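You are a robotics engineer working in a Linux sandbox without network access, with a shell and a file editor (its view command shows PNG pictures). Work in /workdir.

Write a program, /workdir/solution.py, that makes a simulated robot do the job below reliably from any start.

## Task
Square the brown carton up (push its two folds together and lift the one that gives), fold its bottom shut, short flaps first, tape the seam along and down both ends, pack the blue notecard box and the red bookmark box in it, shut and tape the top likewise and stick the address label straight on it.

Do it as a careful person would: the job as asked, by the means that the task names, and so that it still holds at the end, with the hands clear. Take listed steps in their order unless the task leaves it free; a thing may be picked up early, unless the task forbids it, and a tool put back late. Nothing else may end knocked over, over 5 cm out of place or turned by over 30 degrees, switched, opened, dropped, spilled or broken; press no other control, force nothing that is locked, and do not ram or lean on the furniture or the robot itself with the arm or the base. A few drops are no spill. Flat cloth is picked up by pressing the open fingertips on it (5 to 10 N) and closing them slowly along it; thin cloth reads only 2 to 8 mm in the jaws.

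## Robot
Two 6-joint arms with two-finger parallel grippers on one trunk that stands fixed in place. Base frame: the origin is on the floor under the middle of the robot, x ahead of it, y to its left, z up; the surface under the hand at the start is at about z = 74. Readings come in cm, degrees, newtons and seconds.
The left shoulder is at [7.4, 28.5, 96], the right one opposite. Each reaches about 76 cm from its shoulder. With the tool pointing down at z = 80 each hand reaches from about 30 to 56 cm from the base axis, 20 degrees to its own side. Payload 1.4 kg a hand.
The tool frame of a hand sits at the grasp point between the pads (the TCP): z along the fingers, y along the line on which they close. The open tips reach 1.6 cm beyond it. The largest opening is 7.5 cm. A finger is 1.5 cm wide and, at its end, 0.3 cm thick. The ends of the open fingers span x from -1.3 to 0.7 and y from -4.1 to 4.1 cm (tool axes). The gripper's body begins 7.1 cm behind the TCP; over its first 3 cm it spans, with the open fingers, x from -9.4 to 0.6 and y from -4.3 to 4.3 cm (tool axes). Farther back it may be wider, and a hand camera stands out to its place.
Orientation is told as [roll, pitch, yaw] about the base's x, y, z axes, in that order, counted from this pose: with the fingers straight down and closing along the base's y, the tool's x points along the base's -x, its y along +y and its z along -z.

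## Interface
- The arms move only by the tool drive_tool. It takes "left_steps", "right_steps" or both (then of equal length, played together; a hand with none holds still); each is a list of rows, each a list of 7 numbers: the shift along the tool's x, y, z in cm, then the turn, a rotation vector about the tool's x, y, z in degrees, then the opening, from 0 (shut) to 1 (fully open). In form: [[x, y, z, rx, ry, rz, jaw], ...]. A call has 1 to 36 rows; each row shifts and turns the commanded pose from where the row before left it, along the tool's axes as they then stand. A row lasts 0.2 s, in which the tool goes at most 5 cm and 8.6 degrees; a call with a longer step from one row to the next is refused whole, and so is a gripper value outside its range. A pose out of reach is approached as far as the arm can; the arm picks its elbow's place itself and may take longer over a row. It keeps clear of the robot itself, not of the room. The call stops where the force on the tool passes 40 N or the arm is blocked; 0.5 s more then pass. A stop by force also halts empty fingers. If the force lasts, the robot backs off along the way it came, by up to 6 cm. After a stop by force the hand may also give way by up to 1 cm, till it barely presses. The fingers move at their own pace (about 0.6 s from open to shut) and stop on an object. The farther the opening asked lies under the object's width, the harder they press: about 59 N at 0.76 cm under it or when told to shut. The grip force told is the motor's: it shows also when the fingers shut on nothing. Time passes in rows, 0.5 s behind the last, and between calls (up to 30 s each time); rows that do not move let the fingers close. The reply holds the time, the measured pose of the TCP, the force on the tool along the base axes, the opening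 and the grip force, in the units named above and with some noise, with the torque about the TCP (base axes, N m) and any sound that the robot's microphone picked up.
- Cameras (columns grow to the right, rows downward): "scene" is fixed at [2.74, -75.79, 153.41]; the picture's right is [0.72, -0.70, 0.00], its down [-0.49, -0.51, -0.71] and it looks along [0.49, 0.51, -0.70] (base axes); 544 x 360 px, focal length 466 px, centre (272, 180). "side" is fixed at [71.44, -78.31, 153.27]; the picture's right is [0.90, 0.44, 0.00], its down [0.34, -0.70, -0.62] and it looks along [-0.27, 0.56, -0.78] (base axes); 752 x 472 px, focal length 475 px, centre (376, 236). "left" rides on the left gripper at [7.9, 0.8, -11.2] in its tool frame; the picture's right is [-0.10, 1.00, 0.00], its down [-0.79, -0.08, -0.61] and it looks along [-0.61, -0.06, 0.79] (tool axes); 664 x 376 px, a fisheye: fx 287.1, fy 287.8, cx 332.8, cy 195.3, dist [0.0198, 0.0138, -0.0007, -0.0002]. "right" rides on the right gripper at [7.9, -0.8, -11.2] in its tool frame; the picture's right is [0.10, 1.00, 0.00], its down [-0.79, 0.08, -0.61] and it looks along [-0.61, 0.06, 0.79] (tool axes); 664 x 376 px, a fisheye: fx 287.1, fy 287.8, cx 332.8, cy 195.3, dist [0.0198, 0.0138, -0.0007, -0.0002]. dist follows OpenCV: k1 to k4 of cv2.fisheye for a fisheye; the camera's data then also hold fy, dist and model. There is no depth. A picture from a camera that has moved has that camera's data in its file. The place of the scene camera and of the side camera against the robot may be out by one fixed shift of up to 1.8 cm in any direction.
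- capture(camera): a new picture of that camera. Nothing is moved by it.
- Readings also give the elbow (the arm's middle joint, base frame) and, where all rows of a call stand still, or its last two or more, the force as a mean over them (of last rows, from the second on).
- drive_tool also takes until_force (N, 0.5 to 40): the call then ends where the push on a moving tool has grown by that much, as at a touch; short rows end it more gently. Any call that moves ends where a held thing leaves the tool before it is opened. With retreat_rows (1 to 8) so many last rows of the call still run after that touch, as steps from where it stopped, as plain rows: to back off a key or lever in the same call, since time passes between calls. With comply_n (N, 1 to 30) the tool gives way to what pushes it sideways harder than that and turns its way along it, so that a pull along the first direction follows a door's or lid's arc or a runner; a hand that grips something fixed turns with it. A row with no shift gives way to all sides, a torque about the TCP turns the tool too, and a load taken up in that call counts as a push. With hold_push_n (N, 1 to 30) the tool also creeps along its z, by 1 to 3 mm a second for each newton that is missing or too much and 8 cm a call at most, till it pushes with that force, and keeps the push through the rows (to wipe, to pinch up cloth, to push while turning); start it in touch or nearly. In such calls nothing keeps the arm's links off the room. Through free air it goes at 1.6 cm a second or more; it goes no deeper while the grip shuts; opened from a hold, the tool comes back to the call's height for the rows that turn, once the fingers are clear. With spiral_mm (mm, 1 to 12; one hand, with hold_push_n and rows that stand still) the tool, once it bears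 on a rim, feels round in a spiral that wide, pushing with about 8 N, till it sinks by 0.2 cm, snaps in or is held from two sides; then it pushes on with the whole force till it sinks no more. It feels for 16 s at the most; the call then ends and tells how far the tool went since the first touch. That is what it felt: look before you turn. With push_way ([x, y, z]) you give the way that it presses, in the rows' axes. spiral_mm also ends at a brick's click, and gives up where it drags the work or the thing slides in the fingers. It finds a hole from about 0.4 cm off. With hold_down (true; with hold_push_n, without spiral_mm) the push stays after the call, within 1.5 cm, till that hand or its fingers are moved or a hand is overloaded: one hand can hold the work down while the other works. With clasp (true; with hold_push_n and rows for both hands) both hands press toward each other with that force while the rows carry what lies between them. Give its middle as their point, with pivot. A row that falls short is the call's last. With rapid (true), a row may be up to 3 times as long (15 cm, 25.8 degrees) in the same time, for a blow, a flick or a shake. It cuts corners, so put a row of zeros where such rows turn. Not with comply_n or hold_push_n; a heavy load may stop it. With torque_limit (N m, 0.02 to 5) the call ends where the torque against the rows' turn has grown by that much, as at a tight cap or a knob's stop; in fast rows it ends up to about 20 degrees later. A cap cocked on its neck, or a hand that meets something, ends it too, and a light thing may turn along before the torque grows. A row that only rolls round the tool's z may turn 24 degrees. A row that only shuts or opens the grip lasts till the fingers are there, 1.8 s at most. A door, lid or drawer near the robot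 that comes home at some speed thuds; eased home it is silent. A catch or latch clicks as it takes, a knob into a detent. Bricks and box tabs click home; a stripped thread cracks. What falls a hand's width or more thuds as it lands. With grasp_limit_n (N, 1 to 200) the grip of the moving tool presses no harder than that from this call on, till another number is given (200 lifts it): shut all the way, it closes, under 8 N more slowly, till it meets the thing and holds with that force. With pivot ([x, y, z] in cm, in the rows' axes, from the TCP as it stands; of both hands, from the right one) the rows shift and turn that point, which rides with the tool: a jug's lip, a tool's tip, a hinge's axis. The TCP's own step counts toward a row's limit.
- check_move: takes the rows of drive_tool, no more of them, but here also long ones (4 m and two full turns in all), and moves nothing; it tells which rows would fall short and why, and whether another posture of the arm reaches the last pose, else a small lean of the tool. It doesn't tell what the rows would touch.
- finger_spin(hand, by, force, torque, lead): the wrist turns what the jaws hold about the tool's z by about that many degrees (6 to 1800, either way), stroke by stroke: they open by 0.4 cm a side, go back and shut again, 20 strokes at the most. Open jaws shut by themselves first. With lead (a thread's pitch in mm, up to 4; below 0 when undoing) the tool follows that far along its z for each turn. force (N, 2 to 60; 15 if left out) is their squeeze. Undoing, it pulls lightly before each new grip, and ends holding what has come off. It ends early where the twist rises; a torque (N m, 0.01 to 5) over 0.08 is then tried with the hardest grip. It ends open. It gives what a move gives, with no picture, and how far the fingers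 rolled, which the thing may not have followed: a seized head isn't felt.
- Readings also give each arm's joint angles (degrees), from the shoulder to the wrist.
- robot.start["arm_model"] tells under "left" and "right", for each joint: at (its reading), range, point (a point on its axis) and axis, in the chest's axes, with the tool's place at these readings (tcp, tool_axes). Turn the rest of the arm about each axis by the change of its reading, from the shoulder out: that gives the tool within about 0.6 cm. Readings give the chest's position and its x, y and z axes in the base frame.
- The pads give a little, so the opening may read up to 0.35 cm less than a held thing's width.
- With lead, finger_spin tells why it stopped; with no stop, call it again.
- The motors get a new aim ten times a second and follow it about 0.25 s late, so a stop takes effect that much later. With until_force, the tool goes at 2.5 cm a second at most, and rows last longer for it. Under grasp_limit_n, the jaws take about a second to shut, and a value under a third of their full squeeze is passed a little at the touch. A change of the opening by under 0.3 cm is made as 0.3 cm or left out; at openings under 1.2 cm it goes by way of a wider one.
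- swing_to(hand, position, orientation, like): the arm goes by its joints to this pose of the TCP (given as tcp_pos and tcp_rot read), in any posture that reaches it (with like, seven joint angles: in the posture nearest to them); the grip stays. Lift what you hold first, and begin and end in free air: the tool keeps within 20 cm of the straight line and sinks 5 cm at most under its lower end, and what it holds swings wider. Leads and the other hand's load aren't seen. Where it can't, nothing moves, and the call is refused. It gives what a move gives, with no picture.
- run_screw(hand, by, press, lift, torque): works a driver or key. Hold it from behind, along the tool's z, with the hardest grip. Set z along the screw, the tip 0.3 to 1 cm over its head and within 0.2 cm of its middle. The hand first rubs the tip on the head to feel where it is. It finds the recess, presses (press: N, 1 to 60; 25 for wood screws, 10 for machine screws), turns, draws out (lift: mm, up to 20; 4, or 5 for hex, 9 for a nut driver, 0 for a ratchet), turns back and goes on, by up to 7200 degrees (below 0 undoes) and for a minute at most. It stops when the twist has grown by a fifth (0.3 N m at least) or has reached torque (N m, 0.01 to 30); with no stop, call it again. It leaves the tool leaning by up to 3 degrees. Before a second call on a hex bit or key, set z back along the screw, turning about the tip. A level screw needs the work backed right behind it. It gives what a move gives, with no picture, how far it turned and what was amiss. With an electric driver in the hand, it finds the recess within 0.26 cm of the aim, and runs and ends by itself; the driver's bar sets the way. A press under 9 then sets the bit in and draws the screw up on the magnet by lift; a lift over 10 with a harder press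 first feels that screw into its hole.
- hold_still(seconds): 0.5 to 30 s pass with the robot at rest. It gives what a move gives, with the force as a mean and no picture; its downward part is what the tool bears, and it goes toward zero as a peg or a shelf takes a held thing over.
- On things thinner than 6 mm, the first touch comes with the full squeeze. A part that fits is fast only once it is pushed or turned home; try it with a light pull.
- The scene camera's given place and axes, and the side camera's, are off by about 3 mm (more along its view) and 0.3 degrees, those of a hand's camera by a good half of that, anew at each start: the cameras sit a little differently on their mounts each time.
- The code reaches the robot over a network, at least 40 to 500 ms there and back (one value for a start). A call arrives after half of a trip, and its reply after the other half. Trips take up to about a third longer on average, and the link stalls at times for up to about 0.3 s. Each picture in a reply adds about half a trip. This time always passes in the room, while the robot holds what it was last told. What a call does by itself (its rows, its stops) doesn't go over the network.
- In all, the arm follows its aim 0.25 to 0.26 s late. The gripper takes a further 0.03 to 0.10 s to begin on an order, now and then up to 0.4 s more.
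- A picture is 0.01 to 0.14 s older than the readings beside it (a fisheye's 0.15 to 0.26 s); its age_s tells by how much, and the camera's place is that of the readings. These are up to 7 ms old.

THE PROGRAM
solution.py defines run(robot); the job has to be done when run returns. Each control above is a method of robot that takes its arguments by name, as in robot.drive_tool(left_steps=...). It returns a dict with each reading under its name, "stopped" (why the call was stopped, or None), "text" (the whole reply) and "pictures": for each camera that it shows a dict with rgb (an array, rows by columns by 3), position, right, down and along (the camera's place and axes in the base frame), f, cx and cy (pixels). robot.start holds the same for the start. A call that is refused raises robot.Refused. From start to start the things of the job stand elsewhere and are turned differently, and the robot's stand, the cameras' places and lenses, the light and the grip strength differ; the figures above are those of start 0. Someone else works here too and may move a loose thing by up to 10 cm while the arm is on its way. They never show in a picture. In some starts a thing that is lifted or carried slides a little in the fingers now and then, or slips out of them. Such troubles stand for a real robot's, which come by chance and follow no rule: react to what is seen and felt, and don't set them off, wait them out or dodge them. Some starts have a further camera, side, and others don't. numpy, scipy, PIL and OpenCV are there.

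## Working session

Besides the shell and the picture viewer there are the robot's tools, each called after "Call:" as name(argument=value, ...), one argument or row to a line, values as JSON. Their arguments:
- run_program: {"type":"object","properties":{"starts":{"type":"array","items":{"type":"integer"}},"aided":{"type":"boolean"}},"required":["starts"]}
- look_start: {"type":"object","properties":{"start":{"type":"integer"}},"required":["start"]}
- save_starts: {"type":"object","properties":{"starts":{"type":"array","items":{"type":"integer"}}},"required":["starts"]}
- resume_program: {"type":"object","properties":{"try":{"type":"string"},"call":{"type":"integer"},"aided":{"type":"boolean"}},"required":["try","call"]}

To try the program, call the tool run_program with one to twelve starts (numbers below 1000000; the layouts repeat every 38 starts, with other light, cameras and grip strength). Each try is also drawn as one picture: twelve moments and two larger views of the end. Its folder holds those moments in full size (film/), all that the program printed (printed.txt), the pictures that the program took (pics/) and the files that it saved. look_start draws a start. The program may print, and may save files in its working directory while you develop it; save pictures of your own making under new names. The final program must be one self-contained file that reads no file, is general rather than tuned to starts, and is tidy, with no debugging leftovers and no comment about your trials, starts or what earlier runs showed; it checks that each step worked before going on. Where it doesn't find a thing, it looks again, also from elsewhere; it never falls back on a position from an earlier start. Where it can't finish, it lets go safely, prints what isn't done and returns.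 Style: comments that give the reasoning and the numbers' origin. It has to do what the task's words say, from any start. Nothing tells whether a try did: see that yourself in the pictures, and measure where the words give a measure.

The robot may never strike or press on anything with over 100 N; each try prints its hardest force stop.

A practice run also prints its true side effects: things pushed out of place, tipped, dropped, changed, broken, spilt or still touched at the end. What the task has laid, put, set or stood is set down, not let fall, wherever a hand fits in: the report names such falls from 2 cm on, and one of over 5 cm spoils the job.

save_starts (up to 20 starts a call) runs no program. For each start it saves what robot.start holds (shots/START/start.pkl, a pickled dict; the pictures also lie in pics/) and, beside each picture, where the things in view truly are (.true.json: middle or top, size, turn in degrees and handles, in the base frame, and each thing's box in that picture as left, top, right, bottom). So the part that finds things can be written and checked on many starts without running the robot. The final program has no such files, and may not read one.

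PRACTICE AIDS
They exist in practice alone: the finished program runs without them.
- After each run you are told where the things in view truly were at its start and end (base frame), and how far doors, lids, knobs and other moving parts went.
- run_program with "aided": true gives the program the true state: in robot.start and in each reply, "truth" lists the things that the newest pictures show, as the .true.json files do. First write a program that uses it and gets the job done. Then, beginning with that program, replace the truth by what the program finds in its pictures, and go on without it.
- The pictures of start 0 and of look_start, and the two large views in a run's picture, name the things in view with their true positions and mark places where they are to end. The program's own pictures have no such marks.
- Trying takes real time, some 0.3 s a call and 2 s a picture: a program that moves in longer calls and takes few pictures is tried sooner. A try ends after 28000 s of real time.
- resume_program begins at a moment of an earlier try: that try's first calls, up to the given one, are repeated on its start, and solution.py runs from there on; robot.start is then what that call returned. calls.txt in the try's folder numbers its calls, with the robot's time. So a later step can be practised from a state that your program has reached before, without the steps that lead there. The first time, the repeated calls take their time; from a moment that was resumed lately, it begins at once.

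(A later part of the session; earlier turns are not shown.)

```bash
cd /workdir && cat src/40_room.py src/50_carry.py
```

```text
# ---------------------------------------------------------------- the workplace

def table_top(views):
    """The table as a box: only at its height do all pictures show the same mottling."""
    patterns, bare = vec([mottling(view) for view in views]).swapaxes(0, 1)
    squares = (patterns ** 2).sum(axis=0)
    shared, whole = (cv2.blur(a, (7, 7)) for a in (patterns.sum(axis=0) ** 2 - squares,
                                                   squares * (bare.sum(axis=0) - 1)))
    alike = shared > 0.6 * whole + 1e-4
    rows, columns = (np.flatnonzero(alike.sum(axis=k) > 12 * PER_CM) for k in (1, 0))
    low, high = PLAN[rows[0], columns[0]] - 10 * Z, PLAN[rows[-1], columns[-1]]
    return Box((low + high) / 2, np.eye(3), (high - low) / 2)


def leaflet_at(foot):
    """The sheet rises 26.5 cm over 19.3 cm; the wedge under it is taken to be full."""
    turn = turned(Z * wrap(foot.yaw, 180)) @ turned(Y * -54)
    sheet = brick("leaflet", None, (33, 43, 12))
    return replace(sheet, place=foot.place + turn @ vec(15.5, 0, -6), turn=turn)


def feeder_under(label):
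    """The label sticks out of its feeder towards the robot."""
    yaw = wrap(label.yaw + 90, 180)
    return FEEDER.slid((*(label.place + 3.5 * level(yaw))[:2], yaw))


def roomiest(candidates, rate, ample=2.0):
    """The first candidate that leaves ample room, or else the one that leaves the most, and that room."""
    best, most = None, -np.inf
    for candidate in candidates:
        room = rate(candidate)
        if room > most:
            best, most = candidate, room
        if room >= ample:
            break
    return best, most


def choose(what, candidates, rate, ample=2.0):
    best, room = roomiest(candidates, rate, ample)
    # The balls and boxes are a little larger than what they stand for.
    check(room > -1, f"there is no room to {what}")
    return best


def least(tests):
    """The least room that the tests find; they end at the first that finds none."""
    room = np.inf
    for test in tests:
        room = min(room, test())
        if room < 0:
            break
    return room


def best_first(candidates, rate):
    """Those that leave ample room as they come, then the others that leave any, the roomier first."""
    tight = []
    for candidate in candidates:
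        room = rate(candidate)
        if room >= 2:
            yield candidate
        elif room > 0:
            tight.append((room, candidate))
    yield from (candidate for _, candidate in sorted(tight, key=lambda pair: -pair[0]))


def check(condition, complaint):
    if not condition:
        raise Failed(complaint)


def apart(first, second):
    """The gap between two boxes along the axis that parts them best; below 0 they overlap."""
    ways = np.c_[first.axes, second.axes].T
    reach = sum(np.abs(ways @ box.axes) @ box.half for box in (first, second))
    return (np.abs(ways @ (first.centre - second.centre)) - reach).max()


# Out of the other arm's way, with the hand high beside the trunk.
REST = vec(-50, -20, 125, 75, 0, 0)
# In the tool's frame: the middle of the part of the picture that the fingers leave free.
GAZE = unit((-0.25, 0, 0.97))


class Work:
    """The robot with all that it has found out about the table and the things on it."""

    def __init__(self, robot):
        self.robot = robot
        self.arms = Arms(robot)
        self.eyes = Eyes(robot, self.arms)
        self.table = None
        self.things = {}
        # Each thing's place when first taken; for each laden hand, the thing as it lay and the grip.
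        self.homes, self.carried = {}, {}

    @property
    def carton(self):
        return self.things["carton"]

    @property
    def edge(self):
        return self.table.centre[0] - self.table.half[0]

    def note(self, thing):
        self.things[thing.name] = thing
        return thing

    def unload(self, hand):
        self.carried.pop(hand, None)
        self.arms.load[hand] = Load()

    def supposing(self, thing):
        """The same workplace with the thing elsewhere, to plan ahead in."""
        supposed = copy(self)
        supposed.things = {**self.things, thing.name: thing}
        return supposed

    def boxes(self, *without):
        """What the arms keep clear of. A wall may stand behind the table and at its right end."""
        if self.table is None:
            # Until it has been seen: anything up to 9 cm tall on the table, 32 cm out of reach.
            return [on_table((60, 0), 0, (84, 240, 9)), on_table((85, 0), 0, (36, 240, 32))]
        walls = [Box(self.table.centre + way * (self.table.half + 22), np.eye(3), 200 - 180 * np.abs(way))
                 for way in (X, -Y)]
        things = [thing.box() for name, thing in self.things.items() if name not in without]
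        return walls + things + [self.table] * ("table" not in without)

    def ease(self, *touched, loads=None, without=(), **ways):
        """The room that the ways leave; the fingers may meet the table and the things given."""
        boxes = self.boxes("table", *without, *(thing.name for thing in touched))
        return self.arms.ease(boxes, [self.table, *(thing.box() for thing in touched)], loads, **ways)

    def gap_round(self, thing, *without):
        """The gap that the thing would keep from the others."""
        box = thing.box()
        return min(apart(box, other) for other in self.boxes("table", thing.name, *without))

    def over_table(self, points):
        """How far the points lie inside the table's outline."""
        return (self.table.half - np.abs(vec(points) - self.table.centre))[..., :2].min()

    def travel(self, *without, **aims):
        """Bring the hands to their aims, one after the other, clearing the way where needed."""
        def gap(hand):
            return self.arms.clearance(hand, self.arms.joints(hand, aims[hand]), [], aims[hand].jaw)

        for hand in sorted(aims, key=gap, reverse=True):
            other = other_than(hand)
            arrived = other in aims and np.allclose(self.arms.aim[other].place, aims[other].place, atol=0.1)
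            if gap(hand) < 4 and not arrived and not self.arms.aim[other].force.any():
                self.rest(other)
            self.arms.travel(hand, aims[hand], self.boxes(*without))

    def rest(self, *hands):
        for hand in hands:
            posture = Posture(self.arms.mount[hand], REST * MIRROR[hand])
            self.arms.travel(hand, Aim(posture.place, posture.turn), self.boxes())

    def picture(self, *cameras):
        # A hand's picture is up to 0.26 s old, so the arms have to be at rest before it.
        self.arms.reply = self.robot.hold_still(seconds=0.5)
        return [self.eyes.take(camera) for camera in cameras]

    def outlooks(self, hand, point, distance, tilts):
        """Poses from which the hand's camera sees the point, those near the present one first."""
        camera, aims = self.eyes.seat[hand][0], []
        for towards, tilt, roll in product(range(-90, 91, 15), tilts, (0, -50, 50)):
            turn = pointing(towards + (-30 if hand == "left" else 30), tilt, roll) @ axes(GAZE, X).T
            aims.append(Aim(point - turn @ (distance * GAZE + camera), turn))
        now = self.arms.joints(hand)
        return sorted(aims, key=lambda aim: np.linalg.norm(self.arms.joints(hand, aim) - now))

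    def look_at(self, hand, point, distance, tilts=(20, 40), facing=Z):
        """Take a picture from where the hand's camera has a free view of a point on a face."""
        other = other_than(hand)
        twin, radii = self.arms.balls(other, self.arms.joints(other))

        def rate(aim):
            line = np.linspace(aim.place + aim.turn @ self.eyes.seat[hand][0], point, 8)[:6]
            free = (np.linalg.norm(line[:, None] - twin, axis=-1) - radii).min() - 3
            return min(free, self.arms.ease(self.boxes(), **{hand: aim, other: self.arms.aim[other]}))

        aims = [aim for aim in self.outlooks(hand, point, distance, tilts) if aim.turn @ GAZE @ facing < -0.4]
        aim, room = roomiest(aims, rate, ample=4)
        if room < 1:
            # The other cameras have to do.
            self.rest(hand)
            return []
        self.travel(**{hand: aim})
        return self.picture(hand)

    def sights(self, thing, views):
        """The best few sights of the thing, where it is thought to be."""
        box = thing.box()
        # The label is seen against its feeder or the carton; all else may hide a thing or pass for it.
        behind = (FEEDER.name, "carton") if thing.name == LABEL.name else ()
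        others = [other for name, other in self.things.items() if name not in (thing.name, *behind)]
        sights = [Sight(view, box.centre, np.linalg.norm(box.half) + 3, thing.material, self.table, others)
                  for view in views if (box.centre - view.place) @ view.turn[:, 2] > 0]
        parts = thing.parts()
        return sorted(sights, key=lambda s: -s.weight * np.abs(s.votes * s.cover(parts)).sum())[:5]

    def fit(self, thing, views, shape=None, spread=(1, 1, 5)):
        """The thing as the pictures show it, or None if it is not about where it was thought."""
        thing = best_fit(self.sights(thing, views), shape or thing.slid, vec(spread))
        return thing if self.match(thing, views) > 0.4 else None

    def match(self, thing, views):
        match, seen = agreement(self.sights(thing, views), thing.parts())
        return match if seen > 0.15 else 0

    def spot(self, thing, views):
        """Roughly where on the whole table the thing is."""
        others = [other for name, other in self.things.items() if name not in (thing.name, FEEDER.name)]
        return search_plan(views, thing, self.table, others)

    def search(self, thing, views):
        return self.fit(self.spot(thing, views), views)

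    def sweep(self, postures=SURVEY):
        """Pictures of the whole table from both hands and the fixed cameras."""
        views = []
        for hand in HANDS:
            self.rest(other_than(hand))
            for q in postures * MIRROR[hand]:
                if self.table is None or self.arms.clearance(hand, q, self.boxes()) > 3:
                    posture = Posture(self.arms.mount[hand], q)
                    self.arms.travel(hand, Aim(posture.place, posture.turn, 0), self.boxes())
                    views += self.picture(hand)
        self.rest(hand)
        return views + self.picture(*self.eyes.fixed)

    def inspect(self, corner=2, flaps=(), otherwise=()):
        """Look at the carton and fit its place and turn, and within those spreads its corner and upper flaps.

        If it is not about where it was thought, it is looked for all over, also in the other postures.
        """
        views = [view for hand in HANDS for view in self.look_at(hand, self.carton.box().centre, 38)]
        views += self.picture(*self.eyes.fixed)

        def fitted(carton, spread):
            return best_fit(self.sights(carton, views), carton.bent, vec(spread, spread, 4, corner, *flaps))

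        found = [fitted(self.carton, 1.5)]
        if self.match(found[0], views) < 0.9:
            for posture in (self.carton, *otherwise):
                rough = self.spot(posture, views)
                # Its two ends look alike, so it is taken to have turned by the smaller angle.
                found.append(fitted(rough.slid((0, 0, 180 * (abs(wrap(rough.yaw - posture.yaw)) > 90))), 2.5))
        best = max(found, key=lambda carton: self.match(carton, views))
        check(self.match(best, views) > 0.7, "the carton is not as it should be")
        return self.note(best)

    def find(self, thing, views):
        """The thing where it now is: near its known place, else anywhere in these or new pictures."""
        found = self.fit(thing, views)
        if not found or self.match(found, views) < 0.75:
            found = max(filter(None, (found, self.search(thing, views))), default=None,
                        key=lambda one: self.match(one, views))
        found = found or self.search(thing, self.sweep())
        check(found, f"the {thing.name} is not to be seen")
        # End for end a plain box is the same.
        if thing.name != GUN.name and abs(wrap(found.yaw - thing.yaw)) > 90:
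            found = found.slid((0, 0, 180))
        return self.note(found)


def survey(work):
    """Calibrate the arms and cameras, and find the table and all things on it."""
    views = work.sweep()
    matches, error = calibrate(work.eyes, views)
    # A good fit has over a thousand matches that agree to about 0.03 of a pixel's angle times 100.
    check(matches > 300 and error < 0.1, "the arms could not be calibrated on the table's pattern")
    for hand in HANDS:
        work.arms.aim[hand] = work.arms.measured(hand)
    work.table = table_top(views)
    work.things = {}
    foot = work.search(LEAFLET_FOOT, views)
    if foot:
        work.note(leaflet_at(foot))
    for thing in (GUN, *GOODS, LABEL, lying_carton((0, 0), 0, FLAT)):
        found = work.search(thing, views) or work.search(thing, work.sweep())
        check(found, f"the {thing.name} is not to be seen")
        work.note(found)
    work.note(feeder_under(work.things[LABEL.name]))
    # End for end the flat carton has the same outline but for the slits between its flaps.
    sights = work.sights(work.carton, views)
    work.note(max((best_fit(sights, work.carton.slid((0, 0, turn)).slid, vec(0.5, 0.5, 2)) for turn in (0, 180)),
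                  key=lambda carton: sum(sight.score(carton.parts()) for sight in sights)))


# ---------------------------------------------------------------- picking and placing

@dataclass
class Grip:
    """The TCP's pose in a thing's own frame, with the jaws' opening before and width after."""
    place: np.ndarray
    turn: np.ndarray
    opening: float
    width: float

    def aim(self, thing, jaw=0, force=(0, 0, 0), contact=(0, 0, 0)):
        return Aim(thing.place + thing.turn @ self.place, thing.turn @ self.turn, jaw, vec(force),
                   (vec(contact) - self.place) @ self.turn)

    def held(self, thing, tool):
        turn = tool.turn @ self.turn.T
        return replace(thing, place=tool.place - turn @ self.place, turn=turn)

    def showing(self, thing, tool):
        """The same grip, with the thing where it is seen to be."""
        return replace(self, place=(tool.place - thing.place) @ thing.turn, turn=thing.turn.T @ tool.turn)

    def load(self, thing):
        if thing.name == GUN.name:
            weight, centre, balls = GUN_WEIGHT, vec(3.25, 0, 0), GUN_BALLS
        else:
            x, y, radius = thing.size / 2 - (1, 1, 0)
            weight, centre, balls = 0.6, np.zeros(3), vec(list(product((-x, x), (-y, 0, y), [0], [radius])))
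        return Load(weight, (centre - self.place) @ self.turn,
                    np.c_[(balls[:, :3] - self.place) @ self.turn, balls[:, 3]])


def handle_grip(camera_side, tilt):
    """On the gun's handle just behind the roll, the fingers leaning towards the roll."""
    return Grip(vec(-6, -1.7, -0.2), axes(vec(sin(tilt), 0, -cos(tilt)), camera_side * X), 0.7, 2.2)


# The wrist cannot roll far enough to take the gun for taping from where it lies, so the gun is
# first turned with the hand the other way round.
CARRYING, TAPING = handle_grip(-1, 20), handle_grip(1, 15)
GUN_WEIGHT = 4.3
GUN_BALLS = vec([(x, -1.7, 0, 1.8) for x in (-13.7, -10.7, -7.7, -4.7)]
                + [(3.75 + 3 * cos(a), 0.85 + 3 * sin(a), z, 2.4) for a in range(0, 360, 60) for z in (-0.8, 0.8)]
                + [(13.3, -4.1, -1, 2.2), (13.3, -4.1, 1, 2.2), (10.3, -3.6, 0, 2.5), (-1.7, -2.6, 0, 2.5)])


def box_grips(thing, tilts=(0, 15, 30)):
    """From above across the width, the fingertips 1.6 cm down its sides."""
    width, _, height = thing.size
    return [Grip(Z * height / 2, pointing(towards, tilt), (width + 1.9) / OPENING, width)
            for tilt in tilts for towards in (90, -90)]


def ease_of_grip(work, hand, thing, grip):
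    aim = grip.aim(thing, grip.opening)
    # Fingers may pass close by a neighbour; 1.5 cm more keeps that from ruling the choice.
    return min(work.ease(thing, **{hand: [aim, aim.shifted(9 * Z)]}) + 1.5,
               work.ease(*{**work.things, thing.name: thing}.values(), **{hand: [aim, aim.shifted(9 * Z)]}))


def pick(work, hand, name, plan):
    """Grip the thing as plan(thing) says. Returns the grip, with the thing not yet lifted."""
    arms = work.arms
    for _ in range(3):
        thing = work.things[name]
        grip = plan(thing)
        over = grip.aim(thing, grip.opening).shifted(10 * Z)
        # Held as for taping, the camera would be past the roll, which it has to see.
        work.travel(**{hand: over.shifted(5 * thing.turn[:, 0] * (grip is TAPING))})
        found = work.find(thing, work.picture(hand, *work.eyes.fixed))
        if np.linalg.norm(found.place - thing.place) < 2 and abs(wrap(found.yaw - thing.yaw)) < 12 \
                and np.linalg.norm(arms.aim[hand].place - over.place) < 6:
            break
    else:
        raise Failed(f"the {name} does not stay where it was seen")
    aim = grip.aim(found, grip.opening)
    arms.move(**{hand: aim.shifted(5 * Z)})
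    arms.move(step=1.5, **{hand: aim})
    # Someone may have moved the thing while the hand came down.
    there = work.fit(found, work.picture(hand, *work.eyes.fixed), spread=(0.5, 0.5, 2))
    check(there and np.linalg.norm(there.place - found.place) < 1.2, f"the {name} has been moved")
    # The small boxes are light card: 14 N carries them and leaves them whole.
    width = arms.grip(hand, 0, grasp_limit_n=200 if name == GUN.name else 14)
    check(abs(width - grip.width) < 0.7, f"the {hand} hand has missed the {name}")
    work.homes.setdefault(name, found)
    work.carried[hand], arms.load[hand] = (found, grip), grip.load(found)
    return grip


def seated(work, hand, thing, grip):
    """The grip as the cameras now show it: a thing may have slid or turned between the pads."""
    arms = work.arms
    arms.load[hand] = replace(arms.load[hand], balls=Load().balls)
    views, tool = work.picture(*HANDS, *work.eyes.fixed), arms.measured(hand)

    def slid(change):
        return grip.held(thing, Aim(tool.place + tool.turn @ (change * (1, 0, 1)), tool.turn @ turned(change * Y)))

    found = work.fit(grip.held(thing, tool), views, slid, (0.5, 4, 0.5))
    if found:
        grip = grip.showing(found, tool)
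    arms.load[hand] = grip.load(thing)
    return grip


def put(work, hand, thing, grip, opening=None):
    """Lower the thing from above its place and let go."""
    arms = work.arms
    arms.move(step=1, **{hand: grip.aim(thing).shifted(-0.1 * Z)})
    check(abs(arms.width(hand) - grip.width) < 0.7, f"the {thing.name} is no longer in the {hand} hand")
    work.unload(hand)
    arms.move(**{hand: grip.aim(thing)})
    arms.grip(hand, opening or grip.opening, grasp_limit_n=200)
    arms.move(**{hand: arms.aim[hand].shifted(9 * Z)})
    work.note(thing)


def carry(work, hand, name, aim):
    """Go straight if that is free, since a thing that slips then falls least far."""
    way = [work.arms.aim[hand].towards(aim, k) for k in np.linspace(0, 1, 12)]
    other = other_than(hand)
    if work.arms.ease(work.boxes(name), **{hand: way, other: work.arms.aim[other]}) > 0.8:
        work.arms.move(step=2.5, **{hand: way})
    else:
        work.travel(name, **{hand: aim})


def shift(work, hand, name, places, grips, lift):
    """Take the thing to the first of the places that suits, keeping it low over the table."""
    def plan(thing):
        nonlocal goal
        usable = [(grip, ease_of_grip(work, hand, thing, grip)) for grip in grips]
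        goal, (grip, _) = choose(f"move the {name}", product(places, usable),
                                 lambda c: c[1][1] if c[1][1] < 0 else
                                 min(c[1][1], ease_of_grip(work, hand, c[0], c[1][0])))
        return grip

    goal = None
    grip = pick(work, hand, name, plan)
    thing = work.things[name]
    work.arms.move(step=1, **{hand: grip.aim(thing).shifted(lift * Z)})
    carry(work, hand, name, grip.aim(goal).shifted(lift * Z))
    put(work, hand, goal, grip)


def laid(thing, x, y, yaw):
    return thing.slid((x - thing.place[0], y - thing.place[1], yaw - thing.yaw))


def turn_gun(work):
    """Lay the gun to the right of the work, turned so that it can be taken for taping."""
    gun = work.things[GUN.name]
    places = [laid(gun, work.edge + x, y, yaw)
              for y, yaw, x in product(range(-61, -45, 3), (30, 38, 46), (15, 12, 18))]
    places = [place for place in places
              if work.gap_round(place, "carton") > 2 and ease_of_grip(work, "right", place, TAPING) > 2.5]
    shift(work, "right", GUN.name, places, [CARRYING], lift=4)


def return_gun(work):
    shift(work, "right", GUN.name, [work.homes[GUN.name]], [CARRYING], lift=4)


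def clear_goods(work):
    """Move each box, where needed, to the left of the work and within easy reach of the left hand."""
    def handy(thing):
        return (thing.box().corners()[:, 1].min() > 11 and
                max(ease_of_grip(work, "left", thing, grip) for grip in box_grips(thing, [0])) > 2)

    # The one farther left goes first, as it may be in the other's way.
    for thing in sorted((work.things[good.name] for good in GOODS), key=lambda thing: -thing.place[1]):
        if not handy(thing):
            spots = sorted(product(work.edge + np.arange(6, 26, 3), range(16, 40, 3), (90, 45, 0, 135)),
                           key=lambda spot: np.linalg.norm(spot[:2] - thing.place[:2]))
            places = (laid(thing, x, y, thing.yaw + wrap(yaw - thing.yaw, 180)) for x, y, yaw in spots)
            places = [place for place in places if work.over_table(place.box().corners()) > 1.5
                      and work.gap_round(place) > 3]
            shift(work, "left", thing.name, list(islice(filter(handy, places), 12)), box_grips(thing), lift=4.5)
```

```bash
cd /workdir && cat src/60_square.py src/65_flaps.py
```

```text
# ---------------------------------------------------------------- squaring the carton up

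def opened(flat, corner):
    """The lying tube at another corner angle, its lower wall where it was."""
    return lying_carton(flat.place + level(flat.yaw) * WIDTH / 2 * (cos(flat.corner) - cos(corner)), flat.yaw, corner)


# Ways to hold the hands at the folds: the slant against the carton's length, and the roll.
AT_FOLDS = {"left": list(product((180, 155, 205), (-90, 90))), "right": list(product((-20, 0, 20), (90, -90)))}


def on_fold(flat, hand, style, corner, push=0.0, lift=2.0):
    """The left fingertips against the left fold; the right fold in the notch of the right ones.

    The right hand pushes along the short wall, which keeps the fold in the notch, and lifts it with
    the 2 N that the four creases take.
    """
    d, lower = level(flat.yaw), flat.walls()[0][3]
    out, onwards = Z * sin(corner) - d * cos(corner), Z * cos(corner) + d * sin(corner)
    force, (slant, roll) = lift * onwards - push * out, style
    if hand == "left":
        return tips_at(lower + d * LENGTH / 2, pointing(flat.yaw + slant, 33, roll), 0,
                       -d * (force @ d) - (2 + 0.1 * push) * Z)
    tilt = np.interp(corner, (30, 70, 90, 120), (35, 52, 45, 30))
    return tips_at(lower - d * LENGTH / 2 + (WIDTH - 0.1) * out, pointing(flat.yaw + slant, tilt, roll), 0.13, force)


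def together(poses):
    """From a list of both hands' aims to each hand's list."""
    return {hand: [pose[hand] for pose in poses] for hand in poses[0]}


def beside_fold(flat, hand, style, height):
    aim = on_fold(flat, hand, style, 0)
    return Aim(aim.place + level(flat.yaw) * (2 if hand == "left" else -2) + height * Z, aim.turn, aim.jaw)


def ease_at_fold(work, flat, hand, style):
    way = [beside_fold(flat, hand, style, height) for height in (0, 5)]
    way += [on_fold(flat, hand, style, corner) for corner in ((45, 90, 115, 140) if hand == "right" else ())]
    return min(work.ease(flat, **{hand: way}), work.over_table(way[0].tip) - 1)


def square_up(work, push):
    arms, flat = work.arms, work.carton
    styles = {hand: choose("square the carton up", AT_FOLDS[hand],
                           lambda style: ease_at_fold(work, flat, hand, style)) for hand in HANDS}

    def ways(steps, hands=HANDS):
        return {hand: [on_fold(flat, hand, styles[hand], *step) for step in steps] for hand in hands}

    work.travel(**{hand: beside_fold(flat, hand, styles[hand], 5) for hand in HANDS})
    # The tips slide up to the folds on the table, so that they meet both layers.
    arms.move(step=1.5, **{hand: replace(beside_fold(flat, hand, styles[hand], -0.1), force=-2 * Z) for hand in HANDS})
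    arms.move(step=0.7, **ways([(0, 2, -2), (0, 12, -2)]))
    # The flat carton buckles at about 14 N, and then takes less and less.
    arms.move(step=0.8, turn=3, **ways([(3, 12, 0), (7, push, 0.5), (15, push, 1), (25, 11, 2), (40, 8, 2),
                                        (55, 6, 2), (70, 5, 2), (90, 5, 1.5)]))
    work.note(opened(flat, 90))
    arms.move(left=beside_fold(flat, "left", styles["left"], 2))
    work.rest("left")
    # The creases spring back by about 50 degrees, so the tube is leant over as far as it goes.
    arms.move(step=0.8, turn=3, **ways([(100, 5, 1.5), (115, 5, 1.5), (128, 4, 1.5), (140, 3, 1.5), (130, 1, 0),
                                        (115, 0, 0), (100, 0, 0)], ["right"]))
    arms.move(right=arms.aim["right"].shifted(5 * Z))
    work.note(opened(flat, 80))


def tipped(place, yaw, angle, corner):
    """The tube with its near end raised from lying (0 degrees) to standing (90)."""
    d = level(yaw)
    return Carton(place, turned(d * angle) @ np.c_[d, Z, np.cross(d, Z)], corner)


def raising(lying, standing):
    """The carton on its way from lying to standing, 2.5 cm clear of the table."""
    way = []
    for k in np.linspace(0, 1, 7):
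        place = lying.place + k * (standing.place - lying.place)
        place[2] = TABLE + 2.5 + (standing.place[2] - TABLE) * sin(90 * k) + (lying.place[2] - TABLE) * cos(90 * k)
        way.append(replace(tipped(place, lying.yaw + k * wrap(standing.yaw - lying.yaw), 90 * k, lying.corner),
                           upper=lying.upper))
    return way


# Ways to pinch a flap for raising: the hand, its slant off the tube's axis, its droop, and how far
# along the flap it goes towards its own side.
PINCHES = [("left", 55, 20, 0), ("left", 55, 35, 5), ("left", 70, 35, 5), ("right", 55, 20, 0)]


def pinching_long(carton, pinch, lying, jaw=0):
    """On the uppermost flap at the near end, from the hand's own side.

    As far as the tube is lying, the fingers droop against the flap, to keep the hand off the trunk.
    That leaves the flap bent out by 8 degrees, which the standing pose allows for.
    """
    (hand, slant, droop, along), (d, n, u) = pinch, carton.turn.T
    side, droop = d if hand == "left" else -d, 8 + lying * (droop - 8)
    point = carton.walls()[0][2] - (CREASE[2] + FLAP[2] - 2.5) * u + along * side
    return tips_at(point, axes((u * cos(droop) - n * sin(droop)) * cos(slant) - side * sin(slant), side), jaw)


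def taking_long(lying, pinch):
    on = pinching_long(lying, pinch, 1, 0.5)
    return [on.shifted(1.5 * Z - 5 * lying.turn[:, 2]), on]


def standing_way(pinch, lying, standing):
    """Aims for: the open fingers off the flap, on it, the raising, setting down, drawing off."""
    poses = raising(lying, standing)
    way = [pinching_long(pose, pinch, k) for pose, k in zip(poses, np.linspace(1, 0, len(poses)))]
    last = way[-1].shifted(-2.6 * Z)
    return [*taking_long(lying, pinch), *way, last, replace(last, jaw=0.5).backed(6)]


def stand_up(work, places):
    """Raise the lying tube by a long flap and stand it at the first of the places that suits."""
    arms, lying = work.arms, work.carton

    def rate(candidate):
        standing, pinch = candidate
        return min(work.ease(without=["carton"], **{pinch[0]: standing_way(pinch, lying, standing)}),
                   *(work.gap_round(pose) + 1.5 for pose in raising(lying, standing)[1:]))

    standing, pinch = choose("stand the carton up", ((place, pinch) for place in places for pinch in PINCHES), rate)
    hand, (off, on, *way, down, away) = pinch[0], standing_way(pinch, lying, standing)
    work.travel(**{hand: off})
    arms.move(**{hand: on})
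    check(0.05 < arms.grip(hand, 0) < 1, "the fingers have missed the flap")
    arms.load[hand] = Load(1.0, (lying.place - on.place) @ on.turn)
    arms.move(turn=5, **{hand: way})
    arms.move(step=1, **{hand: down})
    arms.load[hand] = Load()
    arms.grip(hand, 0.5)
    arms.move(**{hand: away})
    # The lower long wall is now the near one.
    work.note(replace(standing, corner=180 - lying.corner))


def pressing(flat, spots, force=0.0, before=None):
    """Shut fingertips on spots of the flat carton. The table holds it back with half of their force."""
    aims = {}
    for hand, (spot, turn) in spots.items():
        point = flat.place + flat.turn @ spot
        pull = np.zeros(3) if before is None else point - before.place - before.turn @ spot
        pull = 0.5 * pull / max(np.linalg.norm(pull), 0.3)
        aims[hand] = tips_at(vec(*point[:2], TABLE + 1), turn, 0, force * (pull - Z))
    return aims


def sliding(flat, goal, share=1.0):
    change = vec(*(goal.place - flat.place)[:2], wrap(goal.yaw - flat.yaw))
    return [flat.slid(k * change) for k in np.linspace(0, share, 7)]


def drags(flat, goal):
    """Ways to drag the carton towards the goal: two hands can turn it, one can only shift it.

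    The pads' rubber touches only while the fingers tilt by 30 degrees at most.
    """
    shifted = laid(flat, *goal.place[:2], flat.yaw)
    single = [(sliding(flat, shifted), {"right": (np.zeros(3), pointing(20, tilt))}) for tilt in (10, 30)]
    double = []
    for share, far, across in product((1, 0.6, 0.3), (13, 9), (90, 115, 65, 140)):
        way = sliding(flat, goal, share)
        spot = np.clip(far * level(across) @ way[3].turn, -9.5 * vec(1.5, 1, 1), 9.5 * vec(1.5, 1, 1))
        double.append((way, {"left": (spot, pointing(-50, 30)), "right": (-spot, pointing(35, 20))}))
    return single + double if abs(wrap(goal.yaw - flat.yaw)) < 8 else double + single


def bring_flat(work):
    """Drag the flat carton to where both hands can square it up and one can then raise it."""
    arms = work.arms

    def ease_at(flat):
        tube, room = opened(flat, 80), min(work.gap_round(flat) + 1.5, work.over_table(flat.place) - 4)
        tests = [(AT_FOLDS[hand], partial(ease_at_fold, work, flat, hand)) for hand in HANDS]
        tests += [(PINCHES, lambda pinch: work.ease(tube, **{pinch[0]: taking_long(tube, pinch)}))]
        for styles, rate in tests:
            if room > 0:
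                room = min(room, roomiest(styles, rate, ample=3)[1])
        return room

    def swept(way):
        # A tight place at the start is no reason to stay there.
        return min(work.gap_round(pose) + 2 + max(0, 1 - work.gap_round(way[0])) for pose in way[1:])

    for drags_left in range(5, -1, -1):
        flat = work.find(work.carton, work.look_at("right", work.carton.place, 38) + work.picture(*work.eyes.fixed))
        if ease_at(flat) > 0.3 * drags_left or not drags_left:
            return
        spots = sorted(product(work.edge + np.arange(8, 30, 2.5), range(-34, -8, 3), range(60, 125, 10)),
                       key=lambda s: np.linalg.norm([*(s[:2] - flat.place[:2]), 0.3 * wrap(s[2] - flat.yaw)]))
        goal, room = roomiest((laid(flat, *spot) for spot in spots),
                              lambda goal: min(ease_at(goal), swept(sliding(flat, goal)) + 0.5), ample=3)
        if ease_at(flat) > room - 0.8:
            return
        way, spots = choose("drag the carton", drags(flat, goal), lambda drag: min(
            swept(drag[0]), work.ease(flat, **together([pressing(pose, drag[1]) for pose in drag[0]]))))
        work.travel(**{hand: aim.shifted(5 * Z) for hand, aim in pressing(flat, spots).items()})
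        arms.move(step=1.5, **together([pressing(flat, spots, force) for force in (0, 6)]))
        arms.move(step=1, **together([pressing(pose, spots, 6, before) for before, pose in zip(way, way[1:])]))
        # Friction holds the soft arms back by a centimetre or two, which is added to their aims.
        arms.move(step=1, **{hand: arms.aim[hand].shifted((arms.aim[hand].tip - arms.measured(hand).tip) * (1, 1, 0))
                             for hand in spots})
        arms.move(**{hand: [aim, aim.shifted(6 * Z)] for hand, aim in pressing(way[-1], spots).items()})
        work.note(way[-1])


# ---------------------------------------------------------------- folding the flaps

# The flaps, with the carton's length pointing to the robot's left.
SHORT, NEAR, FAR = {"left": 0, "right": 1}, 2, 3


def on_flap(carton, k, turn, angle, force=0.0, jaw=0.35, radius=5.3):
    """The flap between the open fingers, the outer one's pad pushing it over."""
    hinge, inward = carton.hinge(k)
    pad = -np.sign(inward @ turn[:, 1]) * jaw * OPENING / 2 * Y
    onwards = inward * cos(angle) - Z * sin(angle)
    point = hinge + radius * (inward * sin(angle) + Z * cos(angle)) - 0.2 * onwards
    return replace(tips_at(point - turn @ pad, turn, jaw, force * onwards), contact=TIP + pad)


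def astride(carton, k, turn, radius, jaw):
    hinge, inward = carton.hinge(k)
    return tips_at(hinge + radius * (inward * sin(carton.upper[k]) + Z * cos(carton.upper[k])), turn, jaw)


# Ways to hold a hand at a short flap: its tilt along the crease and, for reach, its lean inwards.
AT_SHORTS = [(25, 0), (10, 0), (40, 0), (25, 10), (25, 20), (10, 20), (40, 20), (25, 30)]


def short_turn(carton, hand, style, angle=0):
    """The jaws close across the flap. Deep in the carton the fingers lean, to keep off its rim."""
    inward = carton.hinge(SHORT[hand])[1]
    lean = turned(np.cross(inward, Z) * np.interp(angle, (0, 100), (style[1], 20)))
    return lean @ pointing(heading(inward) + (90 if hand == "left" else -90), style[0])


def on_short(carton, hand, style, angle, force=None):
    # A short flap gives at 5.5 N; past 100 degrees less of the push is lost to friction.
    force = np.interp(angle, (60, 100), (5.5, 4.5)) if force is None else force
    return on_flap(carton, SHORT[hand], short_turn(carton, hand, style, angle), angle, force)


def over_short(carton, hand, style, radius=5.2, jaw=0):
    return astride(carton, SHORT[hand], short_turn(carton, hand, style), radius, jaw)


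def short_style(work, hand, found, goal):
    """The best way for that hand to take its short flap and fold it at the goal, and the room left."""
    def rate(style):
        way = [over_short(goal, hand, style, 9, 0.7)] + [on_short(goal, hand, style, a) for a in (0, 45, 90, 137)]
        return min(work.ease(replace(goal, upper=SHUT), **{hand: way}),
                   work.ease(replace(found, upper=SHUT), **{hand: over_short(found, hand, style, 9, 0.7)}) + 1)

    return roomiest(AT_SHORTS, rate)


def flap_angle(work, hand, k):
    """How far the finger that pushes the flap has truly got."""
    tool, (hinge, inward) = work.arms.measured(hand), work.carton.hinge(k)
    out = tool.place + tool.turn @ work.arms.aim[hand].contact - hinge
    return np.degrees(np.arctan2(out @ inward, out[2]))


def take_flaps(work, over, on):
    """Come down astride two flaps and pinch them."""
    work.travel(**over)
    work.arms.move(step=1.5, **{hand: replace(on[hand], jaw=over[hand].jaw) for hand in HANDS})
    work.arms.move(**on)
    work.arms.move(**on)
    check(all(0.05 < work.arms.width(hand) < 1 for hand in HANDS), "the fingers have missed a flap")


def slide_by_flaps(work, goal, pinching):
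    """Slide the carton, held by two flaps, to the goal and make it square on the way."""
    found = work.carton
    way = [pinching(replace(pose, corner=corner))
           for pose, corner in zip(sliding(found, goal), np.linspace(found.corner, 90, 7))]
    work.arms.move(step=1, turn=3, **{hand: [aim.shifted(0.3 * Z) for aim in aims] + aims[-1:]
                                      for hand, aims in together(way).items()})
    return work.note(replace(found, place=goal.place, turn=goal.turn, corner=90))


def fold_shorts(work, goal):
    arms, found = work.arms, work.carton
    styles = {hand: short_style(work, hand, found, goal)[0] for hand in HANDS}

    def pinching(carton, *how):
        return {hand: over_short(carton, hand, styles[hand], *how) for hand in HANDS}

    def folding(steps, hands=HANDS):
        return {hand: [on_short(carton, hand, styles[hand], *step) for step in steps] for hand in hands}

    take_flaps(work, pinching(found, 9, 0.7), pinching(found))
    carton = slide_by_flaps(work, goal, pinching)
    # The short flaps pass between the long ones only while the tube is square. So the jaws open
    # under load, lest it spring back, and the left hand holds on until the right flap is well in.
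    held = {hand: replace(arms.aim[hand], force=5.5 * carton.hinge(SHORT[hand])[1]) for hand in HANDS}
    arms.move(step=1, **held)
    first = [[8], [16], [25]]
    arms.move(step=1, **folding(first, ["right"]))
    arms.move(step=1, **folding(first, ["left"]))
    # A flap springs back by 55 degrees, so it has to be folded as far as it goes, to 137.
    for steps in ([[35], [45], [60], [75], [90]], [[105], [120], (137, 9)]):
        arms.move(step=1, **folding(steps))
        reached = min(flap_angle(work, hand, SHORT[hand]) for hand in HANDS)
        if reached < 75:
            break
    arms.move(**{hand: way + [over_short(carton, hand, styles[hand], 9, 0.35)]
                 for hand, way in folding([(min(reached, angle), 0) for angle in (120, 90, 60)]).items()})
    work.note(replace(carton, upper=vec(82, 82, 0, 0)))
    check(reached > 125, "the short flaps have not gone in")


# Ways to hold the hands at the long flaps, each coming along the creases from its own end:
# the slant against the creases, and the tilt. The left hand pinches its flap, so it must not slant.
AT_LONGS = {"left": [(180, 65), (180, 55), (180, 75)], "right": list(product((-10, -20, -28), (35, 45, 25)))}
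HALF_SHUT = 50


def long_turn(carton, style):
    return pointing(carton.yaw + style[0], style[1])


def top_of(carton):
    """The middle of the seam when the upper flaps are shut."""
    return carton.place + (CREASE[2] + CARD / 2) * Z


def bending_far(carton, style, angle, jaw=0):
    """The far flap pinched at its left end and turned about its crease.

    The crease takes 50 N cm. With 9 N downwards along a line 5.5 cm inside it, the hand gives
    that moment, and the carton neither slides nor tips.
    """
    hinge, inward = carton.hinge(FAR)
    hinge, swing = hinge + 7.8 * level(carton.yaw), turned(np.cross(Z, inward) * angle)
    aim = tips_at(hinge + swing @ (4.8 * Z), swing @ long_turn(carton, style), jaw, -9 * Z * (jaw == 0))
    return replace(aim, contact=(hinge + min(5.5, angle / 3) * inward - aim.place) @ aim.turn)


def far_way(carton, style):
    """The left hand's aims: off its flap and astride it, bending it, drawing off."""
    d, angles = level(carton.yaw), np.linspace(carton.upper[FAR], HALF_SHUT, 7)
    on, last = bending_far(carton, style, angles[0], 0.7), bending_far(carton, style, HALF_SHUT, 0.3)
    bending = [bending_far(carton, style, angle) for angle in angles]
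    return [on.shifted(3 * d + 3 * Z), on], bending, [last, last.shifted(5 * d)]


def on_both_shorts(carton):
    """Fully open, the fingers just span the gap between the two short flaps."""
    on = tips_at(top_of(carton) + 1.5 * level(carton.yaw + 90) - 0.9 * Z, pointing(carton.yaw - 90, 25), 1, -2 * Z)
    return [on.backed(10), on.backed(3), on]


def on_both_longs(carton, style, along, angle, force):
    """One finger on each long flap, so that their sideways pushes cancel."""
    gap = (WIDTH - 2 * 5.4 * sin(angle) + CARD * cos(angle) + 1.5 * abs(sin(style[0]))) / abs(cos(style[0]))
    point = top_of(carton) + along * level(carton.yaw) + 5.4 * cos(angle) * Z
    return tips_at(point, long_turn(carton, style), min(1, gap / OPENING), -force * Z)


def shutting(carton, style, along):
    return [on_both_longs(carton, style, along, angle, 14) for angle in (HALF_SHUT, 60, 70, 80, 90)]


def near_way(carton, style):
    """The right hand's aims: over its flap and outside it, pushing it half shut, shutting both.

    While one finger pushes, the hand is rolled so that the other passes over the far flap's edge.
    """
    d = level(carton.yaw)
    steps = ((-20, 0, 10, 18), (-20, 0, 6.5, 18), (0, 2, 6, 18), (10, 6, 6, 18), (20, 8, 6, 18), (35, 8.5, 5.8, 18),
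             (HALF_SHUT, 8.5, 5.5, 12))
    way = [on_flap(carton, NEAR, turned(-roll * d) @ long_turn(carton, style), angle, force, 1, radius).shifted(2 * d)
           for angle, force, radius, roll in steps]
    return way[:2], way[2:], shutting(carton, style, 2 + 3 * sin(style[0]))


def chain(*parts):
    return [aim for part in parts for aim in (part if isinstance(part, list) else [part])]


def long_style(work, carton, hand):
    way = far_way if hand == "left" else near_way
    return roomiest(AT_LONGS[hand], lambda style: work.ease(replace(carton, upper=SHUT), **{hand: chain(*way(carton, style))}))


def fold_longs(work):
    """Fold the long flaps down once; they then stay about half shut.

    The short flaps stand some 10 degrees proud, and a long flap would wedge on their edges. So
    they are held down until the far flap lies on them.
    """
    arms, carton = work.arms, work.carton
    left, right = (long_style(work, carton, hand)[0] for hand in HANDS)
    (taking, bending, leaving), (over, pushing, pressing) = far_way(carton, left), near_way(carton, right)
    holding = on_both_shorts(carton)
    work.travel(left=taking[0], right=holding[0])
    arms.move(step=1.5, left=taking[1])
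    check(0.05 < arms.grip("left", 0) < 1, "the fingers have missed a flap")
    arms.move(step=1.5, right=holding)
    arms.move(step=1, turn=3, left=bending)
    arms.move(right=[holding[0], *over])
    # The left hand takes up the right one's push, or the carton would slide and tip.
    for aim in pushing:
        arms.move(step=1, right=aim, left=replace(bending[-1], force=bending[-1].force - aim.force * (1, 1, 0)))
    arms.move(step=1, right=replace(pressing[0], force=-10 * Z), left=replace(bending[-1], force=np.zeros(3)))
    for hand, way in (("left", leaving), ("right", pressing)):
        for aim in way:
            arms.move(step=1, **{hand: aim})
    arms.move(step=1, right=[on_both_longs(carton, right, 2, angle, 0) for angle in (90, 60, 40)] + [over[0].shifted(3 * Z)])
    work.note(replace(carton, upper=vec(86, 86, 45, 45)))
```

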